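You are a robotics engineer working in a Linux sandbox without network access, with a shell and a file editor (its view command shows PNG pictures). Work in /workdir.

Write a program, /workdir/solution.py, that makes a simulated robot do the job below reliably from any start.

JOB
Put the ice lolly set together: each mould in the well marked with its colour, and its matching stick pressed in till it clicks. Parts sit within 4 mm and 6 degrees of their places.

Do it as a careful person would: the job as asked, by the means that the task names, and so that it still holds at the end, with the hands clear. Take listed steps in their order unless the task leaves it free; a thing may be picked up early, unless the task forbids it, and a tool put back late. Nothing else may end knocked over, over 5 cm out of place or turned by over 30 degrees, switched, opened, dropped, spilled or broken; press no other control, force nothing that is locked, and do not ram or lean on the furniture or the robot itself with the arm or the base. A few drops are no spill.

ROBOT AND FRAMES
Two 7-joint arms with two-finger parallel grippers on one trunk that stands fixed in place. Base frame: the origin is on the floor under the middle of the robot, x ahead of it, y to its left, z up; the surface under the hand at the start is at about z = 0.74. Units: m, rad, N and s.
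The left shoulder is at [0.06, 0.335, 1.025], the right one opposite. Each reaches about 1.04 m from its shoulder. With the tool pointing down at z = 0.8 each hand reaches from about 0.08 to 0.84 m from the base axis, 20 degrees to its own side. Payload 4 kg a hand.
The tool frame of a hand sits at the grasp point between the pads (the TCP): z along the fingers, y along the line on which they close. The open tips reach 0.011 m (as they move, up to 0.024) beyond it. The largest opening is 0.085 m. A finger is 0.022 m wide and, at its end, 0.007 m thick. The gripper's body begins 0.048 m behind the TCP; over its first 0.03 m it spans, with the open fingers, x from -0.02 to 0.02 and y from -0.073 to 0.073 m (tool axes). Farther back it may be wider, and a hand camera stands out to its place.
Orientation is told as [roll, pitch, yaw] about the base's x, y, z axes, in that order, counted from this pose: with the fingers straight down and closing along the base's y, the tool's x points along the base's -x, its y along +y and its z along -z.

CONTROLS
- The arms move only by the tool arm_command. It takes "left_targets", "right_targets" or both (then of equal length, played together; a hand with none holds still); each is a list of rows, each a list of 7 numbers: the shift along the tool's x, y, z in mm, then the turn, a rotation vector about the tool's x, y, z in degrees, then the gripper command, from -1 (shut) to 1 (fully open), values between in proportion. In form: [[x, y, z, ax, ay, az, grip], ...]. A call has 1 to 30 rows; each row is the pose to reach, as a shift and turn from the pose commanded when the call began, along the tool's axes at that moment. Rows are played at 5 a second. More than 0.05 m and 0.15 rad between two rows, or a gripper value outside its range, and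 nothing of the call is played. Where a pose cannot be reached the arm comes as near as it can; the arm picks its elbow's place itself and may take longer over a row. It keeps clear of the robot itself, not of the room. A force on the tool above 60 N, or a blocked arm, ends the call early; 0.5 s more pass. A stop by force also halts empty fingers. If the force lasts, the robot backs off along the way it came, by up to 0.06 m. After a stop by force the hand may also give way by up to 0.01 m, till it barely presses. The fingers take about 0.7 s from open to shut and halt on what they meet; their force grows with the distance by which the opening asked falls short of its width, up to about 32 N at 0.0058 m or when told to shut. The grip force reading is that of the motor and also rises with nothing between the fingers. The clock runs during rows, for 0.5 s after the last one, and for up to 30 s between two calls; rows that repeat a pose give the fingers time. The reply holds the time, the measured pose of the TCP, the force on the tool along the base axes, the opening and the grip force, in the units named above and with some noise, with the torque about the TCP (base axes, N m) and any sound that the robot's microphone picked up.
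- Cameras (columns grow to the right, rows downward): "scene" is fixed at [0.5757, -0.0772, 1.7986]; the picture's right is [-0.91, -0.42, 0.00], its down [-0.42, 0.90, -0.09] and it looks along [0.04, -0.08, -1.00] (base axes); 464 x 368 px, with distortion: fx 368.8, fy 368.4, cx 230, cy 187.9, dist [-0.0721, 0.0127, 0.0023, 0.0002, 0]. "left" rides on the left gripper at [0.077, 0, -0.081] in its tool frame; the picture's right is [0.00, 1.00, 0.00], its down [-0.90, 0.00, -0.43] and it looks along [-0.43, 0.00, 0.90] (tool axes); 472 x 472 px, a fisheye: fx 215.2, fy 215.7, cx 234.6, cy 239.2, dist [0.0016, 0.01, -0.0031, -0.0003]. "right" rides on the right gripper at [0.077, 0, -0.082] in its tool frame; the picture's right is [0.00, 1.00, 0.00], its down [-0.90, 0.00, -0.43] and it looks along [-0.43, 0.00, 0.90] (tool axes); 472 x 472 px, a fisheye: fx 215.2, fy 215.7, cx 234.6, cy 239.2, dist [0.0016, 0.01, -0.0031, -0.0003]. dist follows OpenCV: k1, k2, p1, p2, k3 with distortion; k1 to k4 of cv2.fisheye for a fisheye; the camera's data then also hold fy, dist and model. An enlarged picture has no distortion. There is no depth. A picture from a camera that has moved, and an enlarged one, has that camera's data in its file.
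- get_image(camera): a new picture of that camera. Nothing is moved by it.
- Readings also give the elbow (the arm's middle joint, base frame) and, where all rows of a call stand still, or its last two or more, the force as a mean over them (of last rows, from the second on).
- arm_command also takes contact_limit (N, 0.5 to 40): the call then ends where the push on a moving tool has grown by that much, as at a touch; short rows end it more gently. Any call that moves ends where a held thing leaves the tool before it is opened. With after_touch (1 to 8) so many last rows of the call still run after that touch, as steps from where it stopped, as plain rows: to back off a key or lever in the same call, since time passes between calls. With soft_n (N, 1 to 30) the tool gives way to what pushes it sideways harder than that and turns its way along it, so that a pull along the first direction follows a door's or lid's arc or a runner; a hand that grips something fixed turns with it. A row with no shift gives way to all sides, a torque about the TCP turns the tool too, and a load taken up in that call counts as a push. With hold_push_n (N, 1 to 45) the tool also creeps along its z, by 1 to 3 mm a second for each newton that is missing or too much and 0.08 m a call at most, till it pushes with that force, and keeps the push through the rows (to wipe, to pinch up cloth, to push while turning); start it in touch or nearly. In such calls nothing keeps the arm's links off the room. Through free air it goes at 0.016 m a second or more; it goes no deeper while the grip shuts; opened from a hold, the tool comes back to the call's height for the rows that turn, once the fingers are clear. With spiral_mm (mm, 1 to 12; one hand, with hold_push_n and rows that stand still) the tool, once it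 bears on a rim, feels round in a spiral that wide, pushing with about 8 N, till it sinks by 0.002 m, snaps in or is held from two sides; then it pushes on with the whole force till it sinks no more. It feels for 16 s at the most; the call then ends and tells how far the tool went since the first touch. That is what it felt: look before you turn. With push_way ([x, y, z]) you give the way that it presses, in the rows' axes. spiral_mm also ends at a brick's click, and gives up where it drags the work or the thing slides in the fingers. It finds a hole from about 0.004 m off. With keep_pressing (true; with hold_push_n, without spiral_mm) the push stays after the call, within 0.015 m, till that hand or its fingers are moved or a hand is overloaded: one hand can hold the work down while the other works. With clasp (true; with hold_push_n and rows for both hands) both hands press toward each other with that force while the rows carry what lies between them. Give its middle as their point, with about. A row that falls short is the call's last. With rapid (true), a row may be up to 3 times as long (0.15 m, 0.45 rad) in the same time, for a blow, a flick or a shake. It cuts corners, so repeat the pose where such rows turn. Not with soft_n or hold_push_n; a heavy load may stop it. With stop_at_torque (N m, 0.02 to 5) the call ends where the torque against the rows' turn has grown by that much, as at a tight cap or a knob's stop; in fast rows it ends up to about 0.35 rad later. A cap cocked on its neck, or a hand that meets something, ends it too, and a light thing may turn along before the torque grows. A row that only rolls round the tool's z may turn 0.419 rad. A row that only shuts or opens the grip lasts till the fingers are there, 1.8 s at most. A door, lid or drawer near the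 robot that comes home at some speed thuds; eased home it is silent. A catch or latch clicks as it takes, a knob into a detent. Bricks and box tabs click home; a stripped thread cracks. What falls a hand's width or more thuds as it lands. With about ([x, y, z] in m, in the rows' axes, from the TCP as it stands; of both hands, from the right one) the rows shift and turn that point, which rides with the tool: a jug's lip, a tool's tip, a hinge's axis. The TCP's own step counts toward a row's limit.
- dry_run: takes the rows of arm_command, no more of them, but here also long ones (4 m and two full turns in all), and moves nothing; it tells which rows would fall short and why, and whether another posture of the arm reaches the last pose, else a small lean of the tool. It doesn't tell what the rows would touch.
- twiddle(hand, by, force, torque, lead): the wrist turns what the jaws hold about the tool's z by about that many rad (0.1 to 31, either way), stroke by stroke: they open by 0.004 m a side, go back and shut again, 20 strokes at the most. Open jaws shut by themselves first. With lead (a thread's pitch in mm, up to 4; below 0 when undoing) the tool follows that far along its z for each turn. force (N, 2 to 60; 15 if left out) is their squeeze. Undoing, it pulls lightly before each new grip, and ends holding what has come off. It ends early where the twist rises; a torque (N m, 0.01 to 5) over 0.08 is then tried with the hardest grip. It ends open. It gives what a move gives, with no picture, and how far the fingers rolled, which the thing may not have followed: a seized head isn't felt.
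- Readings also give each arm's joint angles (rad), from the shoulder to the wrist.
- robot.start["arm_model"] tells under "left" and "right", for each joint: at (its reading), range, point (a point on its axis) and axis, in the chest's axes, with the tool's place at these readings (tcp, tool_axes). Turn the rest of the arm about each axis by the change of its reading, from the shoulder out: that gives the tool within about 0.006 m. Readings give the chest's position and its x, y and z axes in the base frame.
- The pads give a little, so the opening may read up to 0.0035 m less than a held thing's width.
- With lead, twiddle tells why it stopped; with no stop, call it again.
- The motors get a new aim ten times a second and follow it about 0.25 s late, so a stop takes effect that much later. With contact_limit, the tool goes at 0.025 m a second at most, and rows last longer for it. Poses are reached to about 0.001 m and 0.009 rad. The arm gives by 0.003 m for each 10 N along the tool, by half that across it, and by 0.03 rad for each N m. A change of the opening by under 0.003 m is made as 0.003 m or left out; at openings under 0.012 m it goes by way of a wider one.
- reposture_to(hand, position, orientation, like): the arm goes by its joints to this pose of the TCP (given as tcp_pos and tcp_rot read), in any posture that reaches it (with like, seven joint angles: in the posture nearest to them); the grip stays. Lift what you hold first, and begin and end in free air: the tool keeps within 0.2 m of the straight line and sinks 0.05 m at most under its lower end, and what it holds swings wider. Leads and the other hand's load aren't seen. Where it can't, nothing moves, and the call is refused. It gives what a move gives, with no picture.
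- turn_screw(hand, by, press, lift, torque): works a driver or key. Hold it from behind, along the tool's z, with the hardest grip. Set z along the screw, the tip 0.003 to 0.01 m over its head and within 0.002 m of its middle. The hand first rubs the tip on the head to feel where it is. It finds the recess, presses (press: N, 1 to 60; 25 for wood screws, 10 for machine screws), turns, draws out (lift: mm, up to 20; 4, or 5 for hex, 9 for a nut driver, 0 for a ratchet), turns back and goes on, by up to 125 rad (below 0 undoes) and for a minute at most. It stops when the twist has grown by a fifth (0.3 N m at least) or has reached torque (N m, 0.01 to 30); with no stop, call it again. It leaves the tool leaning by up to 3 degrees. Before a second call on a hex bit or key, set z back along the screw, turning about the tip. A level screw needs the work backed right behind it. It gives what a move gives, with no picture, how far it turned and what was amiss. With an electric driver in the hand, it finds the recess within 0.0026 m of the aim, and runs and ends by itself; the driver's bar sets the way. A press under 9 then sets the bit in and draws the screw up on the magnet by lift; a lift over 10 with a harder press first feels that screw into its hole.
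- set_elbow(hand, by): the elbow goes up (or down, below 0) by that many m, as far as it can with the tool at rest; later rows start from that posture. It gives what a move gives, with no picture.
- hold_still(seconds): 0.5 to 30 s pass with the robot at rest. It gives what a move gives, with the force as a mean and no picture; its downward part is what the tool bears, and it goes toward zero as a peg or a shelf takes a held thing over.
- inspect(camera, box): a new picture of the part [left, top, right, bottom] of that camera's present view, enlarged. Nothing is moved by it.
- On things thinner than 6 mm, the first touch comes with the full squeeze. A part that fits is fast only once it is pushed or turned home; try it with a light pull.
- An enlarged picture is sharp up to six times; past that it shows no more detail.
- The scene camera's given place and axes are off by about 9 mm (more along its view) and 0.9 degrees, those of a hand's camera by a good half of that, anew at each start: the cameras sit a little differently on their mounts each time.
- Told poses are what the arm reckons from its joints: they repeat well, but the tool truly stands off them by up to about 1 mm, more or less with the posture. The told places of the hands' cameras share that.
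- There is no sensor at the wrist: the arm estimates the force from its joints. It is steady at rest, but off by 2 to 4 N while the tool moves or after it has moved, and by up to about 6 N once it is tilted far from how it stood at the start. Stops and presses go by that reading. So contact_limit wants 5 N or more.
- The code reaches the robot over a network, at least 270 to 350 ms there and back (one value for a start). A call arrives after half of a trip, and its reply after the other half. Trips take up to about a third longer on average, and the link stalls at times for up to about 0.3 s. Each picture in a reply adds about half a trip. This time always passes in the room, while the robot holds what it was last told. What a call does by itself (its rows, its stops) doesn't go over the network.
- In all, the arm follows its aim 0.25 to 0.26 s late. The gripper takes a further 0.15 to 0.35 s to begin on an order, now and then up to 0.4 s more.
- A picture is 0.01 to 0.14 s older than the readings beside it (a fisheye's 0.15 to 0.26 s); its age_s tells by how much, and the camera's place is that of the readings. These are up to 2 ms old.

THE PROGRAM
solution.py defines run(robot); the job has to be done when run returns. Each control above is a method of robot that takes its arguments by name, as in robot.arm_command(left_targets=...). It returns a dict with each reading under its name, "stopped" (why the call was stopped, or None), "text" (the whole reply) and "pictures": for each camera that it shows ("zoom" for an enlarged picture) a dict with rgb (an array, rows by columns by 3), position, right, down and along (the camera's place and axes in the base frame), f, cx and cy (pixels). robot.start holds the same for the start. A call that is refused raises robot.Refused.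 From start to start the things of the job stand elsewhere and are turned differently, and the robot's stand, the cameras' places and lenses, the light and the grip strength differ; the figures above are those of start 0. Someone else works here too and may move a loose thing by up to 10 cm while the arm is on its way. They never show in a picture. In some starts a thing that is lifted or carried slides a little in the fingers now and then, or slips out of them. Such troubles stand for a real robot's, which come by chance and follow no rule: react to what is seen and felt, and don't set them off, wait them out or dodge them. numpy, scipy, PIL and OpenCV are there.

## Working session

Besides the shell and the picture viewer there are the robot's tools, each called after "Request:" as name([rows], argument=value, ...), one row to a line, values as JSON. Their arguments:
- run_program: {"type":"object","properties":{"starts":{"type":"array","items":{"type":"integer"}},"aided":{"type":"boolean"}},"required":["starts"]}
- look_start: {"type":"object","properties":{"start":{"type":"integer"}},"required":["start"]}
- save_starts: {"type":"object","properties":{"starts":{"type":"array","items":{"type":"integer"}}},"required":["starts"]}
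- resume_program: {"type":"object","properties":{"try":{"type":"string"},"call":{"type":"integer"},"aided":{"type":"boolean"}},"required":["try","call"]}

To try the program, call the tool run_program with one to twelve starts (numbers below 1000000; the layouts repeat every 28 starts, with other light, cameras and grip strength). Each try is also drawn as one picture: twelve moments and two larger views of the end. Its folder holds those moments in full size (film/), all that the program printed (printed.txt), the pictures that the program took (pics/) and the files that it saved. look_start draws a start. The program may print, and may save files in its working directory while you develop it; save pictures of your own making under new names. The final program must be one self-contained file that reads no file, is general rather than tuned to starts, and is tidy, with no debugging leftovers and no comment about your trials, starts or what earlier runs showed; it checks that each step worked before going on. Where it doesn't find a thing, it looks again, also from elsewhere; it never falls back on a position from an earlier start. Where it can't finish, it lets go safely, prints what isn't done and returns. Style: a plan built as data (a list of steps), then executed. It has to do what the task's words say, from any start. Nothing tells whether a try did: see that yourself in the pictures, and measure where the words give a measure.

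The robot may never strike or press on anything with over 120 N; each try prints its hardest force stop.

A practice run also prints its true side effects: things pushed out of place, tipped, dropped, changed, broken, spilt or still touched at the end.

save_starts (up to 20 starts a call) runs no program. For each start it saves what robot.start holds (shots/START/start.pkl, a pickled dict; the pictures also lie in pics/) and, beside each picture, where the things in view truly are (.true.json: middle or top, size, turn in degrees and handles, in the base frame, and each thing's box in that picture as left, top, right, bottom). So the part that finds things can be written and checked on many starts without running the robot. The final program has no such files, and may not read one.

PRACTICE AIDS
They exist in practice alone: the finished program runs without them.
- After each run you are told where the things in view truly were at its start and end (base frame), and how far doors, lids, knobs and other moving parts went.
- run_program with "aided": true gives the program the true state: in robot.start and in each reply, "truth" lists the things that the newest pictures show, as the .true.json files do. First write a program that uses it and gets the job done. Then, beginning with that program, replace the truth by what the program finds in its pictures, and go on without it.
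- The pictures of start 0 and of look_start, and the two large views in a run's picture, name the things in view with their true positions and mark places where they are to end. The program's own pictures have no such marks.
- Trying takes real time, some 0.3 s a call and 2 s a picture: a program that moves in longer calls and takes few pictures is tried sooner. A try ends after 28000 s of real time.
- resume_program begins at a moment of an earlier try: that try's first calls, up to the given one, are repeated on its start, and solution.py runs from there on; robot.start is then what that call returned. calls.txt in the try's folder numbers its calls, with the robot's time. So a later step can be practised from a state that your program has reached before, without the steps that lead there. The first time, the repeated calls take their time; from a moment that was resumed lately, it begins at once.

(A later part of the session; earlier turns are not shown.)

```bash
cd /workdir && cat src/h_grips.py
```

```text
# ---------------------------------------------------------------- choosing grips and stops on the way

@dataclass(eq=False)
class Grip:
    """A way to hold a part, and how unwelcome it is.

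    Grasp is the tool's pose in the part's frame. Aim is that pose before the fingers close: where it
    differs, they come on askew and turn the part on the table as they close."""
    grasp: np.ndarray
    aim: np.ndarray
    width: float
    opening: float
    cost: float


# Part, closing axis, width, height on the part's axis, fingertips past that point (all mm), and the cost
# of each tilt (degrees from the part's axis; below 0 the camera is on the side of the part's foot).
GRIP_TABLE = [
    ("mould", X, 49.5, -16, 0, {-25: 0, -36: 0.1, -14: 0.4, 0: 1.2, 18: 1.5, 34: 1.8}),
    ("mould", Y, 25.6, -16, 0, {-25: 0, -36: 0.1, -14: 0.4, 0: 1.2, 18: 1.5, 34: 1.8}),
    ("mould", X, 49.5, -12, 2, {-48: 0.5, -60: 0.9}),
    ("mould", Y, 25.6, -12, 8, {-48: 0.5, -60: 0.9}),
    ("mould", X, 48, -24, 6, {-75: 1.2, -90: 1.2, -110: 1.2, 70: 1.5, 90: 1.2, 110: 1.2}),
    ("mould", Y, 24, -24, 10, {-75: 1.2, -90: 1.2, -110: 1.2, 70: 1.5, 90: 1.2, 110: 1.2}),
    ("mould", X, 49.5, -8, 0, {-12: 2.2, 0: 2.3, 12: 2.5}),
    ("mould", Y, 25.6, -8, 0, {-12: 2.2, 0: 2.3, 12: 2.5}),
    ("mould", X, 43.5, -64, 0.5, {-124: 1.5, 124: 1.5, 133: 1.6}),
    ("stick", X, 28, 18, 1, {-50: 0, -58: 0.2, -44: 0.4}),
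    ("stick", X, 28, 21, 2.5, {-66: 0.6, -75: 1.2}),
    ("stick", X, 28, 24, 11, {-30: 0, -15: 0.3, 0: 0.6, 18: 1.2, 34: 1.5}),
    ("stick", X, 28, 23, 4.5, {-90: 0.5, -106: 0.5, 75: 1.0, 90: 0.6, 106: 0.5}),
    ("stick", X, 28, 29, 2, {-122: 0.9, 122: 0.9}),
    ("stick", Y, 12, 25, 11, {-42: 0.3, -30: 0.2, -15: 0.4, 0: 0.7, 18: 1.3, 34: 1.6}),
    ("stick", Y, 12, 26, 6, {-55: 0.8, -75: 1.2, -90: 1.2, 75: 1.2, 90: 1.2}),
    ("stick", X, 57.6, 1.7, 7, {-75: 1.6, -90: 1.4, -106: 1.4, -130: 1.5, 75: 1.6, 90: 1.4, 106: 1.4, 130: 1.5}),
    ("stick", X, 12, -30, 9, {-80: 2, -106: 1.8, -130: 1.8, -148: 2, 80: 2, 106: 1.8, 130: 1.8, 148: 2}),
    ("stick", X, 12, -48, 7, {-80: 2.3, -106: 2.1, -130: 2.1, -150: 2.3, 80: 2.3, 106: 2.1, 130: 2.1, 150: 2.3}),
    ("stick", X, 12, -54, 4, {-106: 2.6, -118: 2.6, -132: 2.6, 106: 2.6, 118: 2.6, 132: 2.6}),
]
SKEWS = {-48: (-45, -25, 25, 45)}
# Where else the fingers can get hold of a part: closing axis, width, a point, and fingertips past it (all mm).
PINCHES = {
    "mould": [(Y, 25.2 + 0.09 * z, (x, 0, z), -3) for x in (-12, 0, 12) for z in (-12, -42, -72)]
             + [(X, 50 + 0.09 * z, (0, 0, z), -2) for z in (-12, -42, -72)],
    "stick": [(Y, 12, (0, 0, 27), 0), (Y, 12, (0, 0, 30), -5), (X, 28, (0, 0, 31), 1), (X, 57.6, (0, 0, 2), 4),
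              *((X, 12, (0, 0, z), 4) for z in (-24, -40, -56)), *((Y, 4, (0, 0, z), 3) for z in (-24, -40, -56)),
              *((Y, 33.6, (x, 0, 2), 3) for x in (-22, 0, 22))],
}
NEAR = 0.045
GIVE = 0.002
SQUEEZE = 0.0035
LIFTS = {"table": 0.05, "rim": 0.11, "seat": 0.11}
HANDY = np.array([0.52, -0.05])
PUSH = 0.05
# The way of a push, as (along, up) from its start, and which of these points the hand stops at.
PUSH_PATH = [(0, 0.11), (0, 0.07), (0, 0.035), (0, 0), (0.02, 0), (0.04, 0), (0.06, 0), (0.055, 0.05), (0.05, 0.11)]
PUSH_STOPS = [0, 3, 6, 8]


def grips_for(kind):
    grips = []
    for part, closing, width, height, past, costs in GRIP_TABLE:
        skews = np.radians([0, *SKEWS.get(height, ())])
        for tilt, side, skew in itertools.product(costs if part == kind else (), (0, np.pi), skews):
            axes = turn((side + closing[0] * np.pi / 2) * Z) @ turn(np.radians(tilt) * Y) @ TOOL_DOWN
            back = frame((past / 1000 - tip_reach(width / 1000)) * Z)
            up = RESTS[kind][0][2, :3] * (1, np.sign(-axes[1, 2]), 1)
            grasp, aim = (frame(mm(0, 0, height), turn(angle * up) @ axes) @ back for angle in (0, skew))
            opening = (width + 11 + 45 * abs(skew)) / 1000
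            grips.append(Grip(grasp, aim, width / 1000, opening, costs[tilt] + 1.5 * abs(skew)))
    return grips


def pinches_for(kind):
    """Makeshift grips from all round a part, square to it or rolled, in groups that have one opening."""
    groups = []
    for (closing, width, point, past), roll in itertools.product(PINCHES[kind], (0, 0.3, 0.55)):
        width, opening = width / 1000, min((width + 11 + 25 * roll) / 1000, OPEN)
        back, cost = frame((past / 1000 - tip_reach(width)) * Z), 3 + 3 * roll + 2 * (width < 0.006)
        axes = np.c_[np.roll(closing, 2), closing, np.roll(closing, 1)]
        sites = [frame(mm(*point), spin @ axes) @ twin
                 for spin in many_turns(closing, np.arange(20) * np.pi / 10) for twin in TWINS]
        grips = [Grip(site @ back, site @ frame(axes=turn(angle * X)) @ back, width, opening, cost)
                 for site in sites for angle in sorted({-roll, roll})]
        shut = clearance(np.array([grip.grasp for grip in grips]), hand_boxes(width + 0.007), SOLIDS[kind])
        ways = np.array([[backed(grip.aim, distance) for distance in (0, 0.02, NEAR)] for grip in grips])
        coming = clearance(ways, hand_boxes(opening), SOLIDS[kind]).min(axis=1)
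        groups.append([grip for grip, room in zip(grips, np.minimum(shut, coming)) if room > 0.001])
    return [group for group in groups if group]


def backed(tools, distance):
    return tools @ frame(-distance * Z)


def hovering(tools):
    """Where the empty hand comes to a grip from, and leaves it by."""
    return shifted(backed(tools, 0.075), 0.03 * Z)


@dataclass
class Move:
    """One carry of a part: by which hand and grip, to what sort of place, and to what pose there."""
    hand: str
    grip: Grip
    place: str
    pose: np.ndarray


class Planner:
    """Finds the next carry of a part: to its seat, or to a stop from where another grip will do that."""

    def __init__(self, pilot, scene):
        self.pilot, self.scene = pilot, scene
        self.grips = {kind: grips_for(kind) for kind in RESTS}
        self.pinches = {kind: pinches_for(kind) for kind in RESTS}
        self.failed = []

    def dislike(self, hand, grip):
        """A grip's own cost, and more for each carry that has failed with it or with that hand."""
        return grip.cost + sum(blame * (0.5 * (hand == move.hand) + (grip is move.grip)) for move, blame in self.failed)

    def ways(self, hand, tools, place):
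        """The cost and the postures of the arm at grips, over them, and backed away from them."""
        return self.pilot.postures(hand, np.stack([tools, shifted(tools, LIFTS[place] * Z), hovering(tools)], axis=1))

    def costs(self, tools, grip, place, obstacles, slack=0.0):
        """For each tool pose and hand, the cost of taking or leaving a part; endless where it can't be done."""
        costs = np.full((len(tools), len(HANDS)), np.inf)
        boxes = hand_boxes(grip.opening, grip.width)
        rows = np.flatnonzero((tools[:, 2, 2] < -0.1) & (clearance(tools, boxes, [TABLE_TOP], 0.002) > 0.001 - slack))
        if len(rows):
            costs[rows] = np.array([self.ways(hand, tools[rows], place)[0] for hand in HANDS]).T
            rows = np.flatnonzero(np.isfinite(costs).any(axis=1))
        if len(rows):
            tools = tools[rows]
            path = np.stack([*(backed(tools, back) for back in (0, 0.015, 0.03, NEAR)), hovering(tools),
                             *(shifted(tools, up * Z) for up in (0.02, 0.045, 0.075))], axis=1)
            room = clearance(path, boxes, obstacles[1:], 0.008).min(axis=1)
            costs[rows] += np.where(room > 0.0005 - slack, 150 * (0.008 - room), np.inf)[:, None]
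        return costs

    def pick_costs(self, part, grip, obstacles):
        """The cost for each hand of taking a part with a grip where it is."""
        aim = part.pose @ grip.aim
        if not np.allclose(grip.aim, grip.grasp):
            turned = aim @ inverse(grip.grasp)
            if abs(turned[2, 2] - part.pose[2, 2]) > 0.1 or clearance(turned, SOLIDS[part.kind], obstacles[1:]) < 0:
                return np.full(len(HANDS), np.inf)
        return self.costs(aim[None], grip, "table", obstacles)[0]

    def perches(self, part):
        """A stick can wait askew on the rim of its own mould, far enough off the middle not to be gripped."""
        if part.kind == "mould":
            return []
        return [self.scene.seat(part) @ frame(mm(x, 0, 6), turn(np.radians(yaw) * Z))
                for yaw in (-60, -45, 45, 60, 90) for x in (-8, 8)]

    def spots(self, rests, obstacles):
        """Poses on free stretches of the table, for a part that rests in one of the given ways."""
        points = np.array(list(itertools.product(np.arange(0.41, 0.75, 0.03), np.arange(-0.65, 0.36, 0.03), [TABLE])))
        room = box_distance(points + 0.02 * Z, obstacles[1:]).min(axis=1)
        merit = np.minimum(room, 0.15) - 0.15 * np.linalg.norm(points[:, :2] - HANDY, axis=1)
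        chosen = []
        for i in np.argsort(-merit):
            if room[i] > 0.08 and len(chosen) < 8 and all(np.linalg.norm(points[i] - other) > 0.11 for other in chosen):
                chosen.append(points[i])
        yaws = np.arange(12) * np.pi / 6
        return [level(*point[:2], yaw) @ rest for point in chosen for yaw in yaws for rest in rests]

    def way_out(self, load):
        """A carry that ends with the held part as low as the grip allows, though it may then topple; or None."""
        obstacles, grasp = self.scene.obstacles(), load.grip.grasp
        held = carry(inverse(grasp), np.concatenate(PIECES[load.part.kind]))
        ends = np.vstack([held, tip_reach(0) * Z + 0.013 * X, tip_reach(0) * Z - 0.013 * X])
        tools = [leaning((0, 0, 0), 0, lean) for lean in (-0.6, 0, 0.5, 0.9)]
        rests = [shifted(tool, -carry(tool, ends)[:, 2].min() * Z) @ inverse(grasp) for tool in tools]
        poses = np.reshape(self.spots(rests, obstacles), (-1, 4, 4))
        costs = self.costs(poses @ grasp, load.grip, "table", obstacles, GIVE)[:, HANDS.index(load.hand)]
        costs += 100 * (poses[:, 2, 3] - TABLE)
        return Move(load.hand, load.grip, "table", poses[costs.argmin()]) if np.isfinite(costs).any() else None

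    def seat_cost(self, part, grips, added=()):
        """The least cost of leaving a part in its seat with one of some grips, with some obstacles added."""
        obstacles, seat = [*self.scene.obstacles(without=part), *added], self.scene.seat(part)
        return min(grip.cost + self.costs((seat @ grip.grasp)[None], grip, "seat", obstacles).min() for grip in grips)

    def hindrance(self, sticks, others):
        """How much harder some sticks are to press in once the others stand in their moulds."""
        extra = [solid for other in others for solid in moved(self.scene.seat(other), SOLIDS["stick"])]
        grips = self.grips["stick"][:6]
        return sum(min(self.seat_cost(stick, grips, extra), 4) - min(self.seat_cost(stick, grips), 4)
                   for stick in sticks)

    def next_move(self, part, load=None, places=("seat", "rim", "table"), away_from=None, thorough=False):
        """The best next carry of a part, from where it lies or from the hand; None if there is none.

        From the hand, or to get away from another part, any free stretch of the table will do.
        The unwelcome grips are considered for later carries only in a thorough search."""
        obstacles = self.scene.obstacles(without=part)
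        avoided = [] if away_from is None else [(frame(away_from.middle()), np.full(3, 0.1))]
        grips = self.grips[part.kind] + ([load.grip] if load else [])
        own = np.array([[self.dislike(hand, grip) for grip in grips] for hand in HANDS])
        if load:
            entry = np.full((len(HANDS), len(grips)), np.inf)
            entry[HANDS.index(load.hand), -1] = 0
            own[:, -1] = np.inf
        else:
            entry = np.array([self.pick_costs(part, grip, obstacles) for grip in grips]).T + own
        to_go = np.full_like(entry, np.inf)
        stops = np.empty(entry.shape, object)
        rests = RESTS[part.kind][:1 + (part.kind == "mould") + thorough]
        layers = [("seat", 0, lambda: [self.scene.seat(part)]), ("rim", 3, lambda: self.perches(part)),
                  ("table", 3, lambda: self.spots(rests, obstacles + avoided))]
        for place, price, find in layers:
            found = find() if place in places and np.isfinite(entry).any() else []
            if not found:
                continue
            poses = np.array([pose @ twin for pose in found for twin in TWINS])
            costs = np.full((len(poses), *entry.shape), np.inf)
            for column, grip in enumerate(grips):
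                if np.isfinite(entry[:, column]).any() or grip.cost < 1 or thorough:
                    slack = GIVE if load and grip is load.grip else 0
                    costs[..., column] = self.costs(poses @ grip.grasp, grip, place, obstacles, slack)
            for _ in range(2):
                onward = 0 if place == "seat" else price + (costs + own + to_go).min(axis=(1, 2), keepdims=True)
                totals = costs + (np.minimum(onward, 50) if (load or avoided) and place == "table" else onward)
                for index in map(tuple, np.argwhere(totals.min(axis=0) < to_go)):
                    best = totals[(slice(None), *index)].argmin()
                    to_go[index], stops[index] = totals[(best, *index)], (place, poses[best])
            if (entry + to_go).min() < 4.5:
                break
        self.last_cost = (entry + to_go).min()  #DEV
        if not np.isfinite(entry + to_go).any():
            return None if thorough else self.next_move(part, load, places, away_from, thorough=True)
        row, column = np.unravel_index(np.argmin(entry + to_go), entry.shape)
        return Move(HANDS[row], grips[column], *stops[row, column])

    def pinch(self, part, slack=0.0):
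        """Any way to get hold of a part that lies awkwardly, wherever it may go from there; or None."""
        obstacles, place = self.scene.obstacles(without=part), "seat" if self.scene.started(part) else "table"
        best, found = np.inf, None
        for grips in self.pinches[part.kind]:
            aims = part.pose @ np.array([grip.aim for grip in grips])
            costs = self.costs(aims, grips[0], "table", obstacles, slack)
            costs += [[self.dislike(hand, grip) for hand in HANDS] for grip in grips]
            if costs.min() < best:
                row, column = np.unravel_index(costs.argmin(), costs.shape)
                best, found = costs.min(), Move(HANDS[column], grips[row], place, part.pose)
        return found

    def push(self, part):
        """A push of the shut fingers that gives a part more room: hand, tool poses and first posture; or None.

        The poses are: over the start, the start, the end, and over the end."""
        obstacles, corners, middle = self.scene.obstacles(without=part), part.corners(), part.middle()
        paths, merits = [], []
        for angle in np.arange(24) * np.pi / 12:
            way = turn(angle * Z) @ X
            slides = np.outer(np.linspace(0, 2 * PUSH, 11), way)
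            room = clearance(np.array([shifted(part.pose, slide + 0.002 * Z) for slide in slides]),
                             SOLIDS[part.kind], obstacles[1:], 0.045)
            remote = np.linalg.norm(np.maximum(np.abs((middle + slides)[:, :2] - HANDY) - (0.13, 0.4), 0), axis=1)
            gain = np.mean(room - 0.5 * remote) - (room[0] - 0.5 * remote[0])
            if gain < 0.0005 or room[:6].min() < min(room[0], 0.002) - 0.001:
                continue
            tip = middle + (np.min((corners - middle) @ way) - 0.017) * way
            for quarter, lean in itertools.product(range(8), (0, 0.3, 0.6, -0.3, -0.6)):
                tip[2] = max(corners[:, 2].min(), TABLE) + 0.004 + 0.011 * abs(lean)
                start = backed(leaning(tip, angle + quarter * np.pi / 4, lean), tip_reach(0))
                paths.append([shifted(start, along * way + up * Z) for along, up in PUSH_PATH])
                merits.append(40 * gain - abs(lean) - 0.2 * (quarter % 2))
        if not paths:
            return None
        paths, merits, boxes = np.array(paths), np.array(merits), hand_boxes(0)
        free = np.flatnonzero((clearance(paths, boxes, obstacles[1:], 0.004).min(axis=1) > 0.002)
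                              & (clearance(paths[:, :4], boxes, part.boxes(), 0.004).min(axis=1) > 0.002))
        best, found = np.inf, None
        for hand in HANDS if len(free) else ():
            costs, postures = self.pilot.postures(hand, paths[free][:, PUSH_STOPS])
            i = np.argmin(costs - merits[free])
            if costs[i] - merits[free[i]] < best:
                best, found = costs[i] - merits[free[i]], (hand, paths[free[i], PUSH_STOPS], postures[i, 0])
        return found

    def clearing_move(self, part, seated=False):
        """The nearest loose part or seated mould that can be taken away from a part, and that carry; or None."""
        scene = self.scene
        others = [other for other in scene.parts.values() if other is not part and other in scene.watched()]
        if seated:
            others = [other for other in others if other.seated and other.kind == "mould" and other.colour != part.colour]
        else:
            others = [other for other in others if not scene.started(other)]
        distances = [box_distance(other.corners(), part.boxes()).min() for other in others]
        for i in np.argsort(distances):
            near = distances[i] < (0.03 if seated else 0.11)
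            move = near and self.next_move(others[i], places=("table",), away_from=part)
            if move:
                return others[i], move
        return None
```

```bash
cd /workdir && cat src/f_body.py src/g_pilot.py; cat off.py t21.py hook2.py
```

```text
# ---------------------------------------------------------------- the robot

@dataclass(eq=False)
class Thing:
    kind: str
    colour: str = ""
    pose: np.ndarray = None
    seated: bool = False
    clicked: bool = False
    vain_searches: int = 0

    def __str__(self):
        return f"{self.colour} {self.kind}".strip()

    def boxes(self):
        return moved(self.pose, SOLIDS[self.kind])

    def pieces(self):
        return [carry(self.pose, piece) for piece in PIECES[self.kind]]

    def middle(self):
        return np.mean([pose[:3, 3] for pose, _ in self.boxes()], axis=0)

    def corners(self):
        return carry(self.pose, PLATE) if self.kind == "stand" else np.concatenate(self.pieces())


@dataclass
class Load:
    """A part in a hand; the grip tells how it sat there at the last look."""
    hand: str
    part: Thing
    grip: "Grip"


class Body:
    """The robot's controls in terms of poses, with its newest readings."""

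    def __init__(self, robot):
        self.robot = robot
        self.readings = dict(robot.start)
        chest = np.array(robot.start["chest position"])
        self.arms = {hand: Arm(robot.start["arm_model"][hand], chest) for hand in HANDS}
        pictures = robot.start["pictures"]
        self.tints = {camera: grey_balance(picture["rgb"]) for camera, picture in pictures.items()}
        self.mounts = {camera: np.eye(4) for camera in pictures}
        self.lenses = {hand: View(pictures[hand], hand, self.tints[hand]) for hand in HANDS}
        self.cameras = {hand: inverse(self.pose(hand)) @ self.lenses[hand].told for hand in HANDS}
        self.openings = dict.fromkeys(HANDS, OPEN)
        self.load = None
        self.last_taken = None

    def pose(self, hand):
        axes = Rotation.from_euler("xyz", self.readings[f"{hand}_tcp_rot"]).as_matrix() @ TOOL_DOWN
        return frame(self.readings[f"{hand}_tcp_pos"], axes)

    def posture(self, hand):
        return np.array(self.readings[f"{hand}_joint angles"])

    def width(self, hand):
        return max(self.readings[f"{hand}_width"], 0.0)

    def holds(self, hand):
        return self.load is not None and self.load.hand == hand

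    def held(self):
        """The part in the hand, where it is now."""
        load = self.load
        return Thing(load.part.kind, load.part.colour, self.pose(load.hand) @ inverse(load.grip.grasp))

    def boxes(self, hand):
        """The hand and what it holds, in the tool's frame."""
        held = moved(inverse(self.load.grip.grasp), SOLIDS[self.load.part.kind]) if self.holds(hand) else []
        return hand_boxes(self.width(hand)) + held

    def note(self, reply):
        """Takes in a reply. A click is the last taken part's; a held part that has left the fingers is a setback."""
        self.readings.update(reply)
        if self.last_taken and any(word in str(reply.get("heard")) for word in ("snap", "click")):
            self.last_taken.clicked = True
        if self.load is not None and "left the tool" in str(reply.get("stopped")):
            self.note(self.robot.hold_still(seconds=1))
            self.readings["stopped"] = reply["stopped"]
        if self.load is not None and self.width(self.load.hand) < 0.002:
            part, below = self.load.part, np.r_[self.held().middle()[:2], TABLE + 0.03]
            self.load = None
            raise Mishap(f"the {part} slipped out of the fingers", below)
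        return reply

    def play(self, hand, rows, **stops):
        grip = 2 * self.openings[hand] / OPEN - 1
        targets = [[float(value) for value in (*(1000 * row[:3]), *np.degrees(row[3:]), grip)] for row in rows]
        try:
            return self.note(self.robot.arm_command(**{f"{hand}_targets": targets}, **stops))
        except self.robot.Refused as refusal:
            raise Setback(f"a move was refused: {refusal}") from refusal

    def slide(self, hand, goal, pace=0.025, **stops):
        """Moves the tool straight to a pose; tells whether it came there without a stop."""
        way = as_vector(inverse(self.pose(hand)) @ goal)
        needed = max(np.linalg.norm(way[:3]) / pace, np.linalg.norm(way[3:]) / 0.1)
        count = int(np.clip(np.ceil(needed), 1, 28))
        rows = [way * min(i / count, 1) for i in range(1, count + 3)]
        return not self.play(hand, rows, **stops)["stopped"]

    def go(self, hand, goal, **options):
        if not self.slide(hand, goal, **options):
            raise Setback(f"the {hand} hand was stopped: {self.readings['stopped']}")
        if gap(self.pose(hand), goal)[0] > 0.008:
            raise Setback(f"the {hand} hand fell short of its aim")

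    def bear(self, hand, goal, limit):
        """Moves slowly towards a pose till the tool bears on something, and leaves no push on it."""
        if self.slide(hand, goal, pace=0.002, contact_limit=limit):
            self.play(hand, [as_vector(inverse(goal) @ self.pose(hand))] * 2)

    def follow(self, hand, poses):
        """Takes the tool through closely spaced poses; tells whether the arm kept up with them."""
        for first in range(0, len(poses), 24):
            stretch = poses[first:first + 24]
            rows = [as_vector(inverse(self.pose(hand)) @ pose) for pose in stretch]
            if self.play(hand, rows + rows[-1:])["stopped"]:
                raise Setback(f"the {hand} hand was stopped: {self.readings['stopped']}")
            if np.any(np.array(gap(self.pose(hand), stretch[-1])) > (0.01, 0.04)):
                return False
        return True

    def grip(self, hand, width):
        if abs(width - self.openings[hand]) > 0.001:
            self.openings[hand] = width
            self.play(hand, [np.zeros(6)])

    def swing(self, hand, posture):
        """Goes by the joints to a posture; tells whether the robot agreed to."""
        goal = self.arms[hand].forward(posture)[0][0]
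        angles = Rotation.from_matrix(goal[:3, :3] @ TOOL_DOWN).as_euler("xyz")
        try:
            reply = self.robot.reposture_to(hand=hand, position=goal[:3, 3].tolist(),
                                            orientation=angles.tolist(), like=posture.tolist())
        except self.robot.Refused:
            return False
        if self.note(reply)["stopped"]:
            raise Setback(f"the {hand} arm was stopped: {reply['stopped']}")
        return True

    def look(self, hand, points=None, past_load=True):
        """A picture from a hand's camera: all of it, or enlarged round some points."""
        if points is None:
            reply, name = self.robot.get_image(camera=hand), hand
        else:
            lens = self.lenses[hand]
            pixels = lens.project(points, self.pose(hand) @ self.cameras[hand] @ self.mounts[hand])
            low, high = pixels.min(axis=0), pixels.max(axis=0)
            size = np.array(lens.paint.shape[::-1]) - 1
            half = np.clip((high - low).max() / 2 + 18, 45, 150)
            middle = np.clip((low + high) / 2, half, size - half)
            corners = [int(value) for value in (*(middle - half), *(middle + half))]
            reply, name = self.robot.inspect(camera=hand, box=corners), "zoom"
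        self.note(reply)
        view = View(reply["pictures"][name], hand, self.tints[hand], self.mounts[hand])
        view.blinds = moved(self.pose(hand), finger_boxes(self.width(hand)) + [box((-20, -66, -92), (20, 66, -46))])
        if self.load is not None and past_load:
            view.blinds += [(pose, half + 0.003) for pose, half in self.held().boxes()]
            view.paint[view.covered_by(self.held().pieces())] = UNSURE
        return view


# ---------------------------------------------------------------- moving about

SWIVELS = np.linspace(-1.4, 1.4, 15)
SIDE = {"left": 1, "right": -1}
SIGHT = turn(-0.25 * Y) @ Z
OTHER_ARM = {hand: [box((-10, -265 * side, 950), (150, -445 * side, 1500)),
                    box((230, -530 * side, 1050), (420, -710 * side, 1450))] for hand, side in SIDE.items()}


def leaning(position, yaw, lean):
    """A tool pose that points down and by lean ahead, turned by yaw."""
    return frame(position, turn(yaw * Z) @ turn(-lean * Y) @ TOOL_DOWN)


def link_points(joints):
    """Points along the upper arm and the forearm, from the joints' points."""
    shoulder, elbow, wrist = (joints[..., None, i, :] for i in (1, 3, 5))
    shares = np.linspace(0, 1, 5)[:, None]
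    return np.concatenate([shoulder + shares[2:] * (elbow - shoulder), elbow + shares[1:] * (wrist - elbow)], axis=-2)


def filled_in(postures, step):
    """The postures passed as the joints turn evenly from each of some postures to the next."""
    pairs = zip(postures, postures[1:])
    return np.concatenate([np.linspace(a, b, int(np.abs(b - a).max() / step) + 2) for a, b in pairs])


def legs(*postures):
    return list(zip(postures, postures[1:]))


class Pilot:
    """Finds postures and ways for an arm, and takes it along them; the other arm waits aside."""

    def __init__(self, body, scene):
        self.body, self.scene = body, scene
        self.parked = set()

    def postures(self, hand, paths):
        """For tool paths (n by m poses): the cost of the best way to hold the arm, and its m postures."""
        arm, count = self.body.arms[hand], paths.shape[:2]
        q = arm.solve(paths.reshape(-1, 4, 4), SWIVELS).reshape(*count, len(SWIVELS), 7)
        slack = np.minimum(q - arm.low, arm.high - q)
        bend, wrist = q[..., 3].min(axis=1), np.abs(q[..., 5]).min(axis=1)
        slack = np.delete(slack, 3, axis=-1).min(axis=(1, 3))
        folded = arm.high[3] - q[..., 3].max(axis=1)
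        jerk = np.abs(q - q[:, :1]).max(axis=(1, 3))
        cost = (0.4 * np.abs(SWIVELS - 0.4 * SIDE[hand]) + 6 * np.maximum(0, 0.45 - slack)
                + 4 * np.maximum(0, 0.7 - bend) + 4 * np.maximum(0, 0.3 - folded)
                + 3 * np.maximum(0, 0.5 - wrist) + np.maximum(0, jerk - 0.5)
                + 0.1 * np.abs(q[:, 0] - self.body.posture(hand)).max(axis=-1))
        cost[(slack < 0.12) | (bend < 0.22) | (folded < 0.04) | (wrist < 0.15) | (jerk > 1.3)] = np.inf
        usable = np.isfinite(cost)
        if usable.any():
            links = link_points(arm.forward(q.swapaxes(1, 2)[usable].reshape(-1, 7))[1])
            room = box_distance(links, [TABLE_TOP, *ROOM, ANYTHING, *OTHER_ARM[hand]]).reshape(usable.sum(), -1)
            cost[usable] += np.where(room.min(axis=1) < 0.055, np.inf, 0)
        best = cost.argmin(axis=1)
        return cost.min(axis=1), q[np.arange(count[0]), :, best]

    def raised(self, hand, posture, height):
        """A posture with the tool higher by about that much, drawn in where the arm is at its length."""
        arm = self.body.arms[hand]
        for _ in range(int(np.ceil(height / 0.04))):
            tool = arm.forward(posture)[0][0]
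            inward = unit(arm.shoulder - tool[:3, 3]) * (1, 1, 0)
            steps = [shifted(tool, 0.04 * Z + pull * inward) for pull in (0, 0.01, 0.02, -0.02)]
            higher, arrived = arm.refine([posture] * len(steps), np.array(steps), 10)
            usable = arrived & (arm.slack(higher) > 0.05) & (higher[:, 3] > 0.2)
            if not usable.any():
                break
            posture = higher[np.argmax(usable)]
        return posture

    def is_free(self, hand, leg, obstacles):
        """Whether the arm can pass through some postures with everything kept well clear."""
        tools, joints, _ = self.body.arms[hand].forward(filled_in(leg, 0.04))
        return (clearance(tools, self.body.boxes(hand), obstacles).min() > 0.022
                and box_distance(link_points(joints), obstacles + OTHER_ARM[hand]).min() > 0.045)

    def glide(self, hand, leg):
        """Leads the tool along the way it has as the arm passes through some postures, and ends in the last."""
        body, arm, posture = self.body, self.body.arms[hand], leg[-1]
        tools = arm.forward(filled_in(leg, 0.01))[0]
        steps = [max(np.array(gap(a, b)) / (0.035, 0.095)) for a, b in zip(tools, tools[1:])]
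        progress = np.r_[0, np.cumsum(steps)]
        marks = np.linspace(0, progress[-1], int(1.1 * progress[-1]) + 2)[1:]
        kept = body.follow(hand, tools[np.minimum(np.searchsorted(progress, marks), len(tools) - 1)])
        off = np.abs(posture - body.posture(hand)).max()
        if not kept or off > 0.9: log('glide', hand, kept, len(marks), np.round(posture - body.posture(hand), 2))  #DEV
        if not kept:
            self.swing(hand, posture)
        elif off > 0.45:
            for stop in np.linspace(body.posture(hand), posture, int(off / 0.5) + 2)[1:]:
                body.swing(hand, arm.refine(stop, tools[-1])[0][0])

    def swing(self, hand, posture, splits=3):
        """Has the robot turn the joints to a posture, in halves where it finds the way too wide."""
        start = self.body.posture(hand)
        if self.body.swing(hand, posture):
            return
        if splits == 0:
            raise Setback(f"the {hand} arm found no way")
        self.swing(hand, (start + posture) / 2, splits - 1)
        self.swing(hand, posture, splits - 1)

    def arch(self, hand, start, end):
        """Postures between two others, each raised where the tool would sink on the way."""
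        stops = np.linspace(start, end, 6)[1:-1]
        heights = self.body.arms[hand].forward(stops)[0][:, 2, 3]
        return [self.raised(hand, stop, 1.04 - height) for stop, height in zip(stops, heights)]

    def straight(self, hand, start, end):
        """Postures from one to another that keep the tool on a straight line; None where the arm has none."""
        arm = self.body.arms[hand]
        stops = np.linspace(start, end, 9)
        tools = arm.forward(stops)[0]
        tools[:, :3, 3] = np.linspace(tools[0, :3, 3], tools[-1, :3, 3], len(stops))
        leg, arrived = arm.refine(stops, tools, 12)
        usable = arrived & (arm.slack(leg) > 0.05) & (leg[:, 3] > 0.2) & (np.abs(leg[:, 5]) > 0.15)
        return leg if usable[1:-1].all() and np.abs(leg - stops).max() < 0.9 else None

    def routes(self, hand, start, end):
        """Lists of legs that lead from over one posture to over another, the plainest first.

        A part is carried straight and low, so that it stays on the table if it falls."""
        lifts = (0, 0.04, 0.08, 0.12, 0.2)
        starts, ends = ({lift: self.raised(hand, q, lift) for lift in lifts} for q in (start, end))
        pairs = [(starts[rise], ends[fall]) for rise, fall in sorted(itertools.product(lifts, repeat=2), key=sum)]
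        for first, last in pairs if self.body.holds(hand) else ():
            leg = self.straight(hand, first, last)
            if leg is not None:
                yield [leg]
        middle = self.postures(hand, leaning((0.5, 0.2 * SIDE[hand], 1.08), 0, 0.3)[None, None])[1][0, 0]
        for detour, (first, last) in itertools.product(([], [middle]), pairs):
            yield legs(first, *detour, last)
        for first, last in ((starts[lift], ends[lift]) for lift in (0.12, 0.2)):
            yield legs(first, *self.arch(hand, first, last), last)
            yield legs(first, *self.arch(hand, first, middle), middle, *self.arch(hand, middle, last), last)

    def travel(self, hand, goal, posture=None):
        """Takes the tool to a pose: straight up as far as needed, over, and straight down."""
        body, arm = self.body, self.body.arms[hand]
        if posture is None:
            cost, postures = self.postures(hand, goal[None, None])
            if not np.isfinite(cost[0]):
                raise Setback(f"a pose is out of the {hand} arm's reach")
            posture = postures[0, 0]
        start, end = body.posture(hand), arm.refine(posture, goal)[0][0]
        known = self.scene.obstacles()
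        worlds = [known + [ANYTHING]]
        if self.scene.sure:
            worlds = [known + [ANYTHING_LOW if body.holds(hand) else ANYTHING], known]
        way = next((way for obstacles in worlds for way in self.routes(hand, start, end)
                    if all(self.is_free(hand, leg, obstacles) for leg in way)), None)
        if way is None:
            raise Setback(f"there is no free way for the {hand} arm")
        if len(way) > 1 or body.holds(hand): log('travel', len(way), len(way[0]), arm.forward(np.array([start, way[0][0], way[-1][-1], end]))[0][:, 2, 3])  #DEV
        self.parked.discard(hand)
        if not np.allclose(way[0][0], start):
            body.go(hand, arm.forward(way[0][0])[0][0])
        for leg in way:
            self.glide(hand, leg)
        body.go(hand, goal)

    def park(self, hand):
        if hand not in self.parked:
            self.travel(hand, leaning((0.33, 0.62 * SIDE[hand], 1.08), 0.3 * SIDE[hand], 0.1))
            self.parked.add(hand)

    def make_room_for(self, hand):
        self.park(HANDS[1 - HANDS.index(hand)])

    def viewpoints(self, hand, target, count):
        """Tool poses from which a hand's camera sees a point, as unlike each other as the arm can make them."""
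        eye = self.body.cameras[hand][:3, 3]
        grid = np.array(list(itertools.product(np.arange(-np.pi, np.pi, np.pi / 8), (-0.2, 0.05, 0.35, 0.6),
                                               (0.22, 0.27, 0.33, 0.42))))
        poses = np.array([leaning(target, yaw, lean) @ frame(-eye - distance * SIGHT) for yaw, lean, distance in grid])
        cost = self.postures(hand, poses[:, None])[0] + 6 * grid[:, 2]
        cost[clearance(poses, self.body.boxes(hand), [ANYTHING, *self.scene.obstacles()]) < 0.025] = np.inf
        sights, sides = poses[:, :3, :3] @ SIGHT, poses[:, :3, 1]
        novelty, chosen = 2 - 2 * np.linalg.norm(sights + Z, axis=1), []
        while len(chosen) < count and np.isfinite(cost).any():
            best = np.argmin(cost - novelty)
            cost[best] = np.inf
            apart = 4 * np.linalg.norm(sights - sights[best], axis=1) + np.linalg.norm(sides - sides[best], axis=1)
            novelty = np.minimum(novelty, apart) if chosen else np.minimum(apart, 3)
            chosen.append(best)
        return list(poses[chosen])


"""offline: present code on recorded pictures. prep(run,start) -> job after the preparation; views(job,L,a,b)"""
from rp import *
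exec(source())
import time,sys,traceback
exec(open('/workdir/src/x_rec.py').read().split('_print=print')[0])
def prep(run,start):
    r=Replay(run,start); job=Job(r)
    try:
        for s in PREPARATION[:3]: attempt(job,s)
        attempt(job,('locate',))
    except End as e: print(e)
    return job,r.L
def views(job,L,a,b):
    out=[]
    for n,kw,o in L[a:b+1]:
        if n=='get_image':
            h=kw['camera']; job.body.readings.update(o)
            class Rb:
                def get_image(s,camera): return o
            job.body.robot=Rb(); out.append(job.body.look(h))
    return out
def truth(L,upto):
    T={}
    for n,kw,o in L[:upto+1]:
        if isinstance(o,dict):
            for t in o.get('truth',[]): T[t['name']]=t
    return T
def set_seated(job,T):
    sc=job.scene
    for p in sc.parts.values():
        t=T.get('%s lolly %s'%(p.colour,p.kind)); w=sc.well(p.colour)
        if t and np.linalg.norm(np.array(t['centre'][:2])-w[:2,3])<.02 and t['tilt']<20: p.pose,p.seated,p.clicked=w,True,True
def report(job,T,names):
    sc=job.scene
    for p in sc.parts.values():
        if p.colour in names:
            t=T['%s lolly %s'%(p.colour,p.kind)]
            if p.pose is None: print('  ',p,None,t['centre'],t['tilt']); continue
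            c=carry(p.pose,[0,0,-.0425 if p.kind=='mould' else -.010])
            print('  ',p,'seated' if p.seated else 'started' if sc.started(p) else '','err',((c-t['centre'])*1000).round(1),'tilt %.0f/%.0f'%(np.degrees(np.arccos(min(1,p.pose[2,2]))),t['tilt']))
from off import *
for start,a,b,col in [(399177,329,342,'purple'),(399177,832,846,'yellow'),(435980,659,672,'red'),(305480,664,677,'orange')]:
    job,L=prep(21,start); T=truth(L,b); set_seated(job,T); sc=job.scene
    p=sc.parts['stick',col]; p.pose,p.seated,p.clicked=None,False,False
    V=views(job,L,a,b); del LOG[:]; t=time.process_time(); sc.refresh(V); print(start,len(V),'%.1fs'%(time.process_time()-t),[l for l in LOG if 'in mould' in l]); report(job,T,[col])
    sc.refresh(V); report(job,T,[col])
    for k in RESTS:
        p=sc.parts[k,col]
        if p.pose is not None and not p.seated and sc.started(p): m=job.planner.next_move(p,None,('seat',)); del LOG[:]; log('move',m); print(LOG)


import random
_rng=random.Random(0); _drops=[0]
TIME_LIMIT=3800
_init=Job.__init__
def _i(s,robot):
    _rng.seed(str(robot.start['left_tcp_pos'])+str(robot.start['pictures']['left']['rgb'].sum())); _init(s,robot); s.body.job=s
Job.__init__=_i
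_follow=Body.follow
def _f(s,hand,poses):
    if s.holds(hand) and _drops[0]<3 and s.job.scene.stand.pose is not None:
        c=s.job.scene.stand.pose[:2,3]; near=[i for i,p in enumerate(poses) if np.linalg.norm((p@inverse(s.load.grip.grasp))[:2,3]-c)<0.15]
        if near and _rng.random()<(0.45 if s.load.part.kind=='stick' else 0.12):
            k=_rng.choice(near+near[-1:])+1; _follow(s,hand,poses[:k]); _drops[0]+=1
            load,s.load=s.load,None; log('HOOK drop',load.part,s.pose(hand)[:3,3])
            s.grip(hand,s.width(hand)+0.015); s.load=load; s.grip(hand,0)
    return _follow(s,hand,poses)
Body.follow=_f
```

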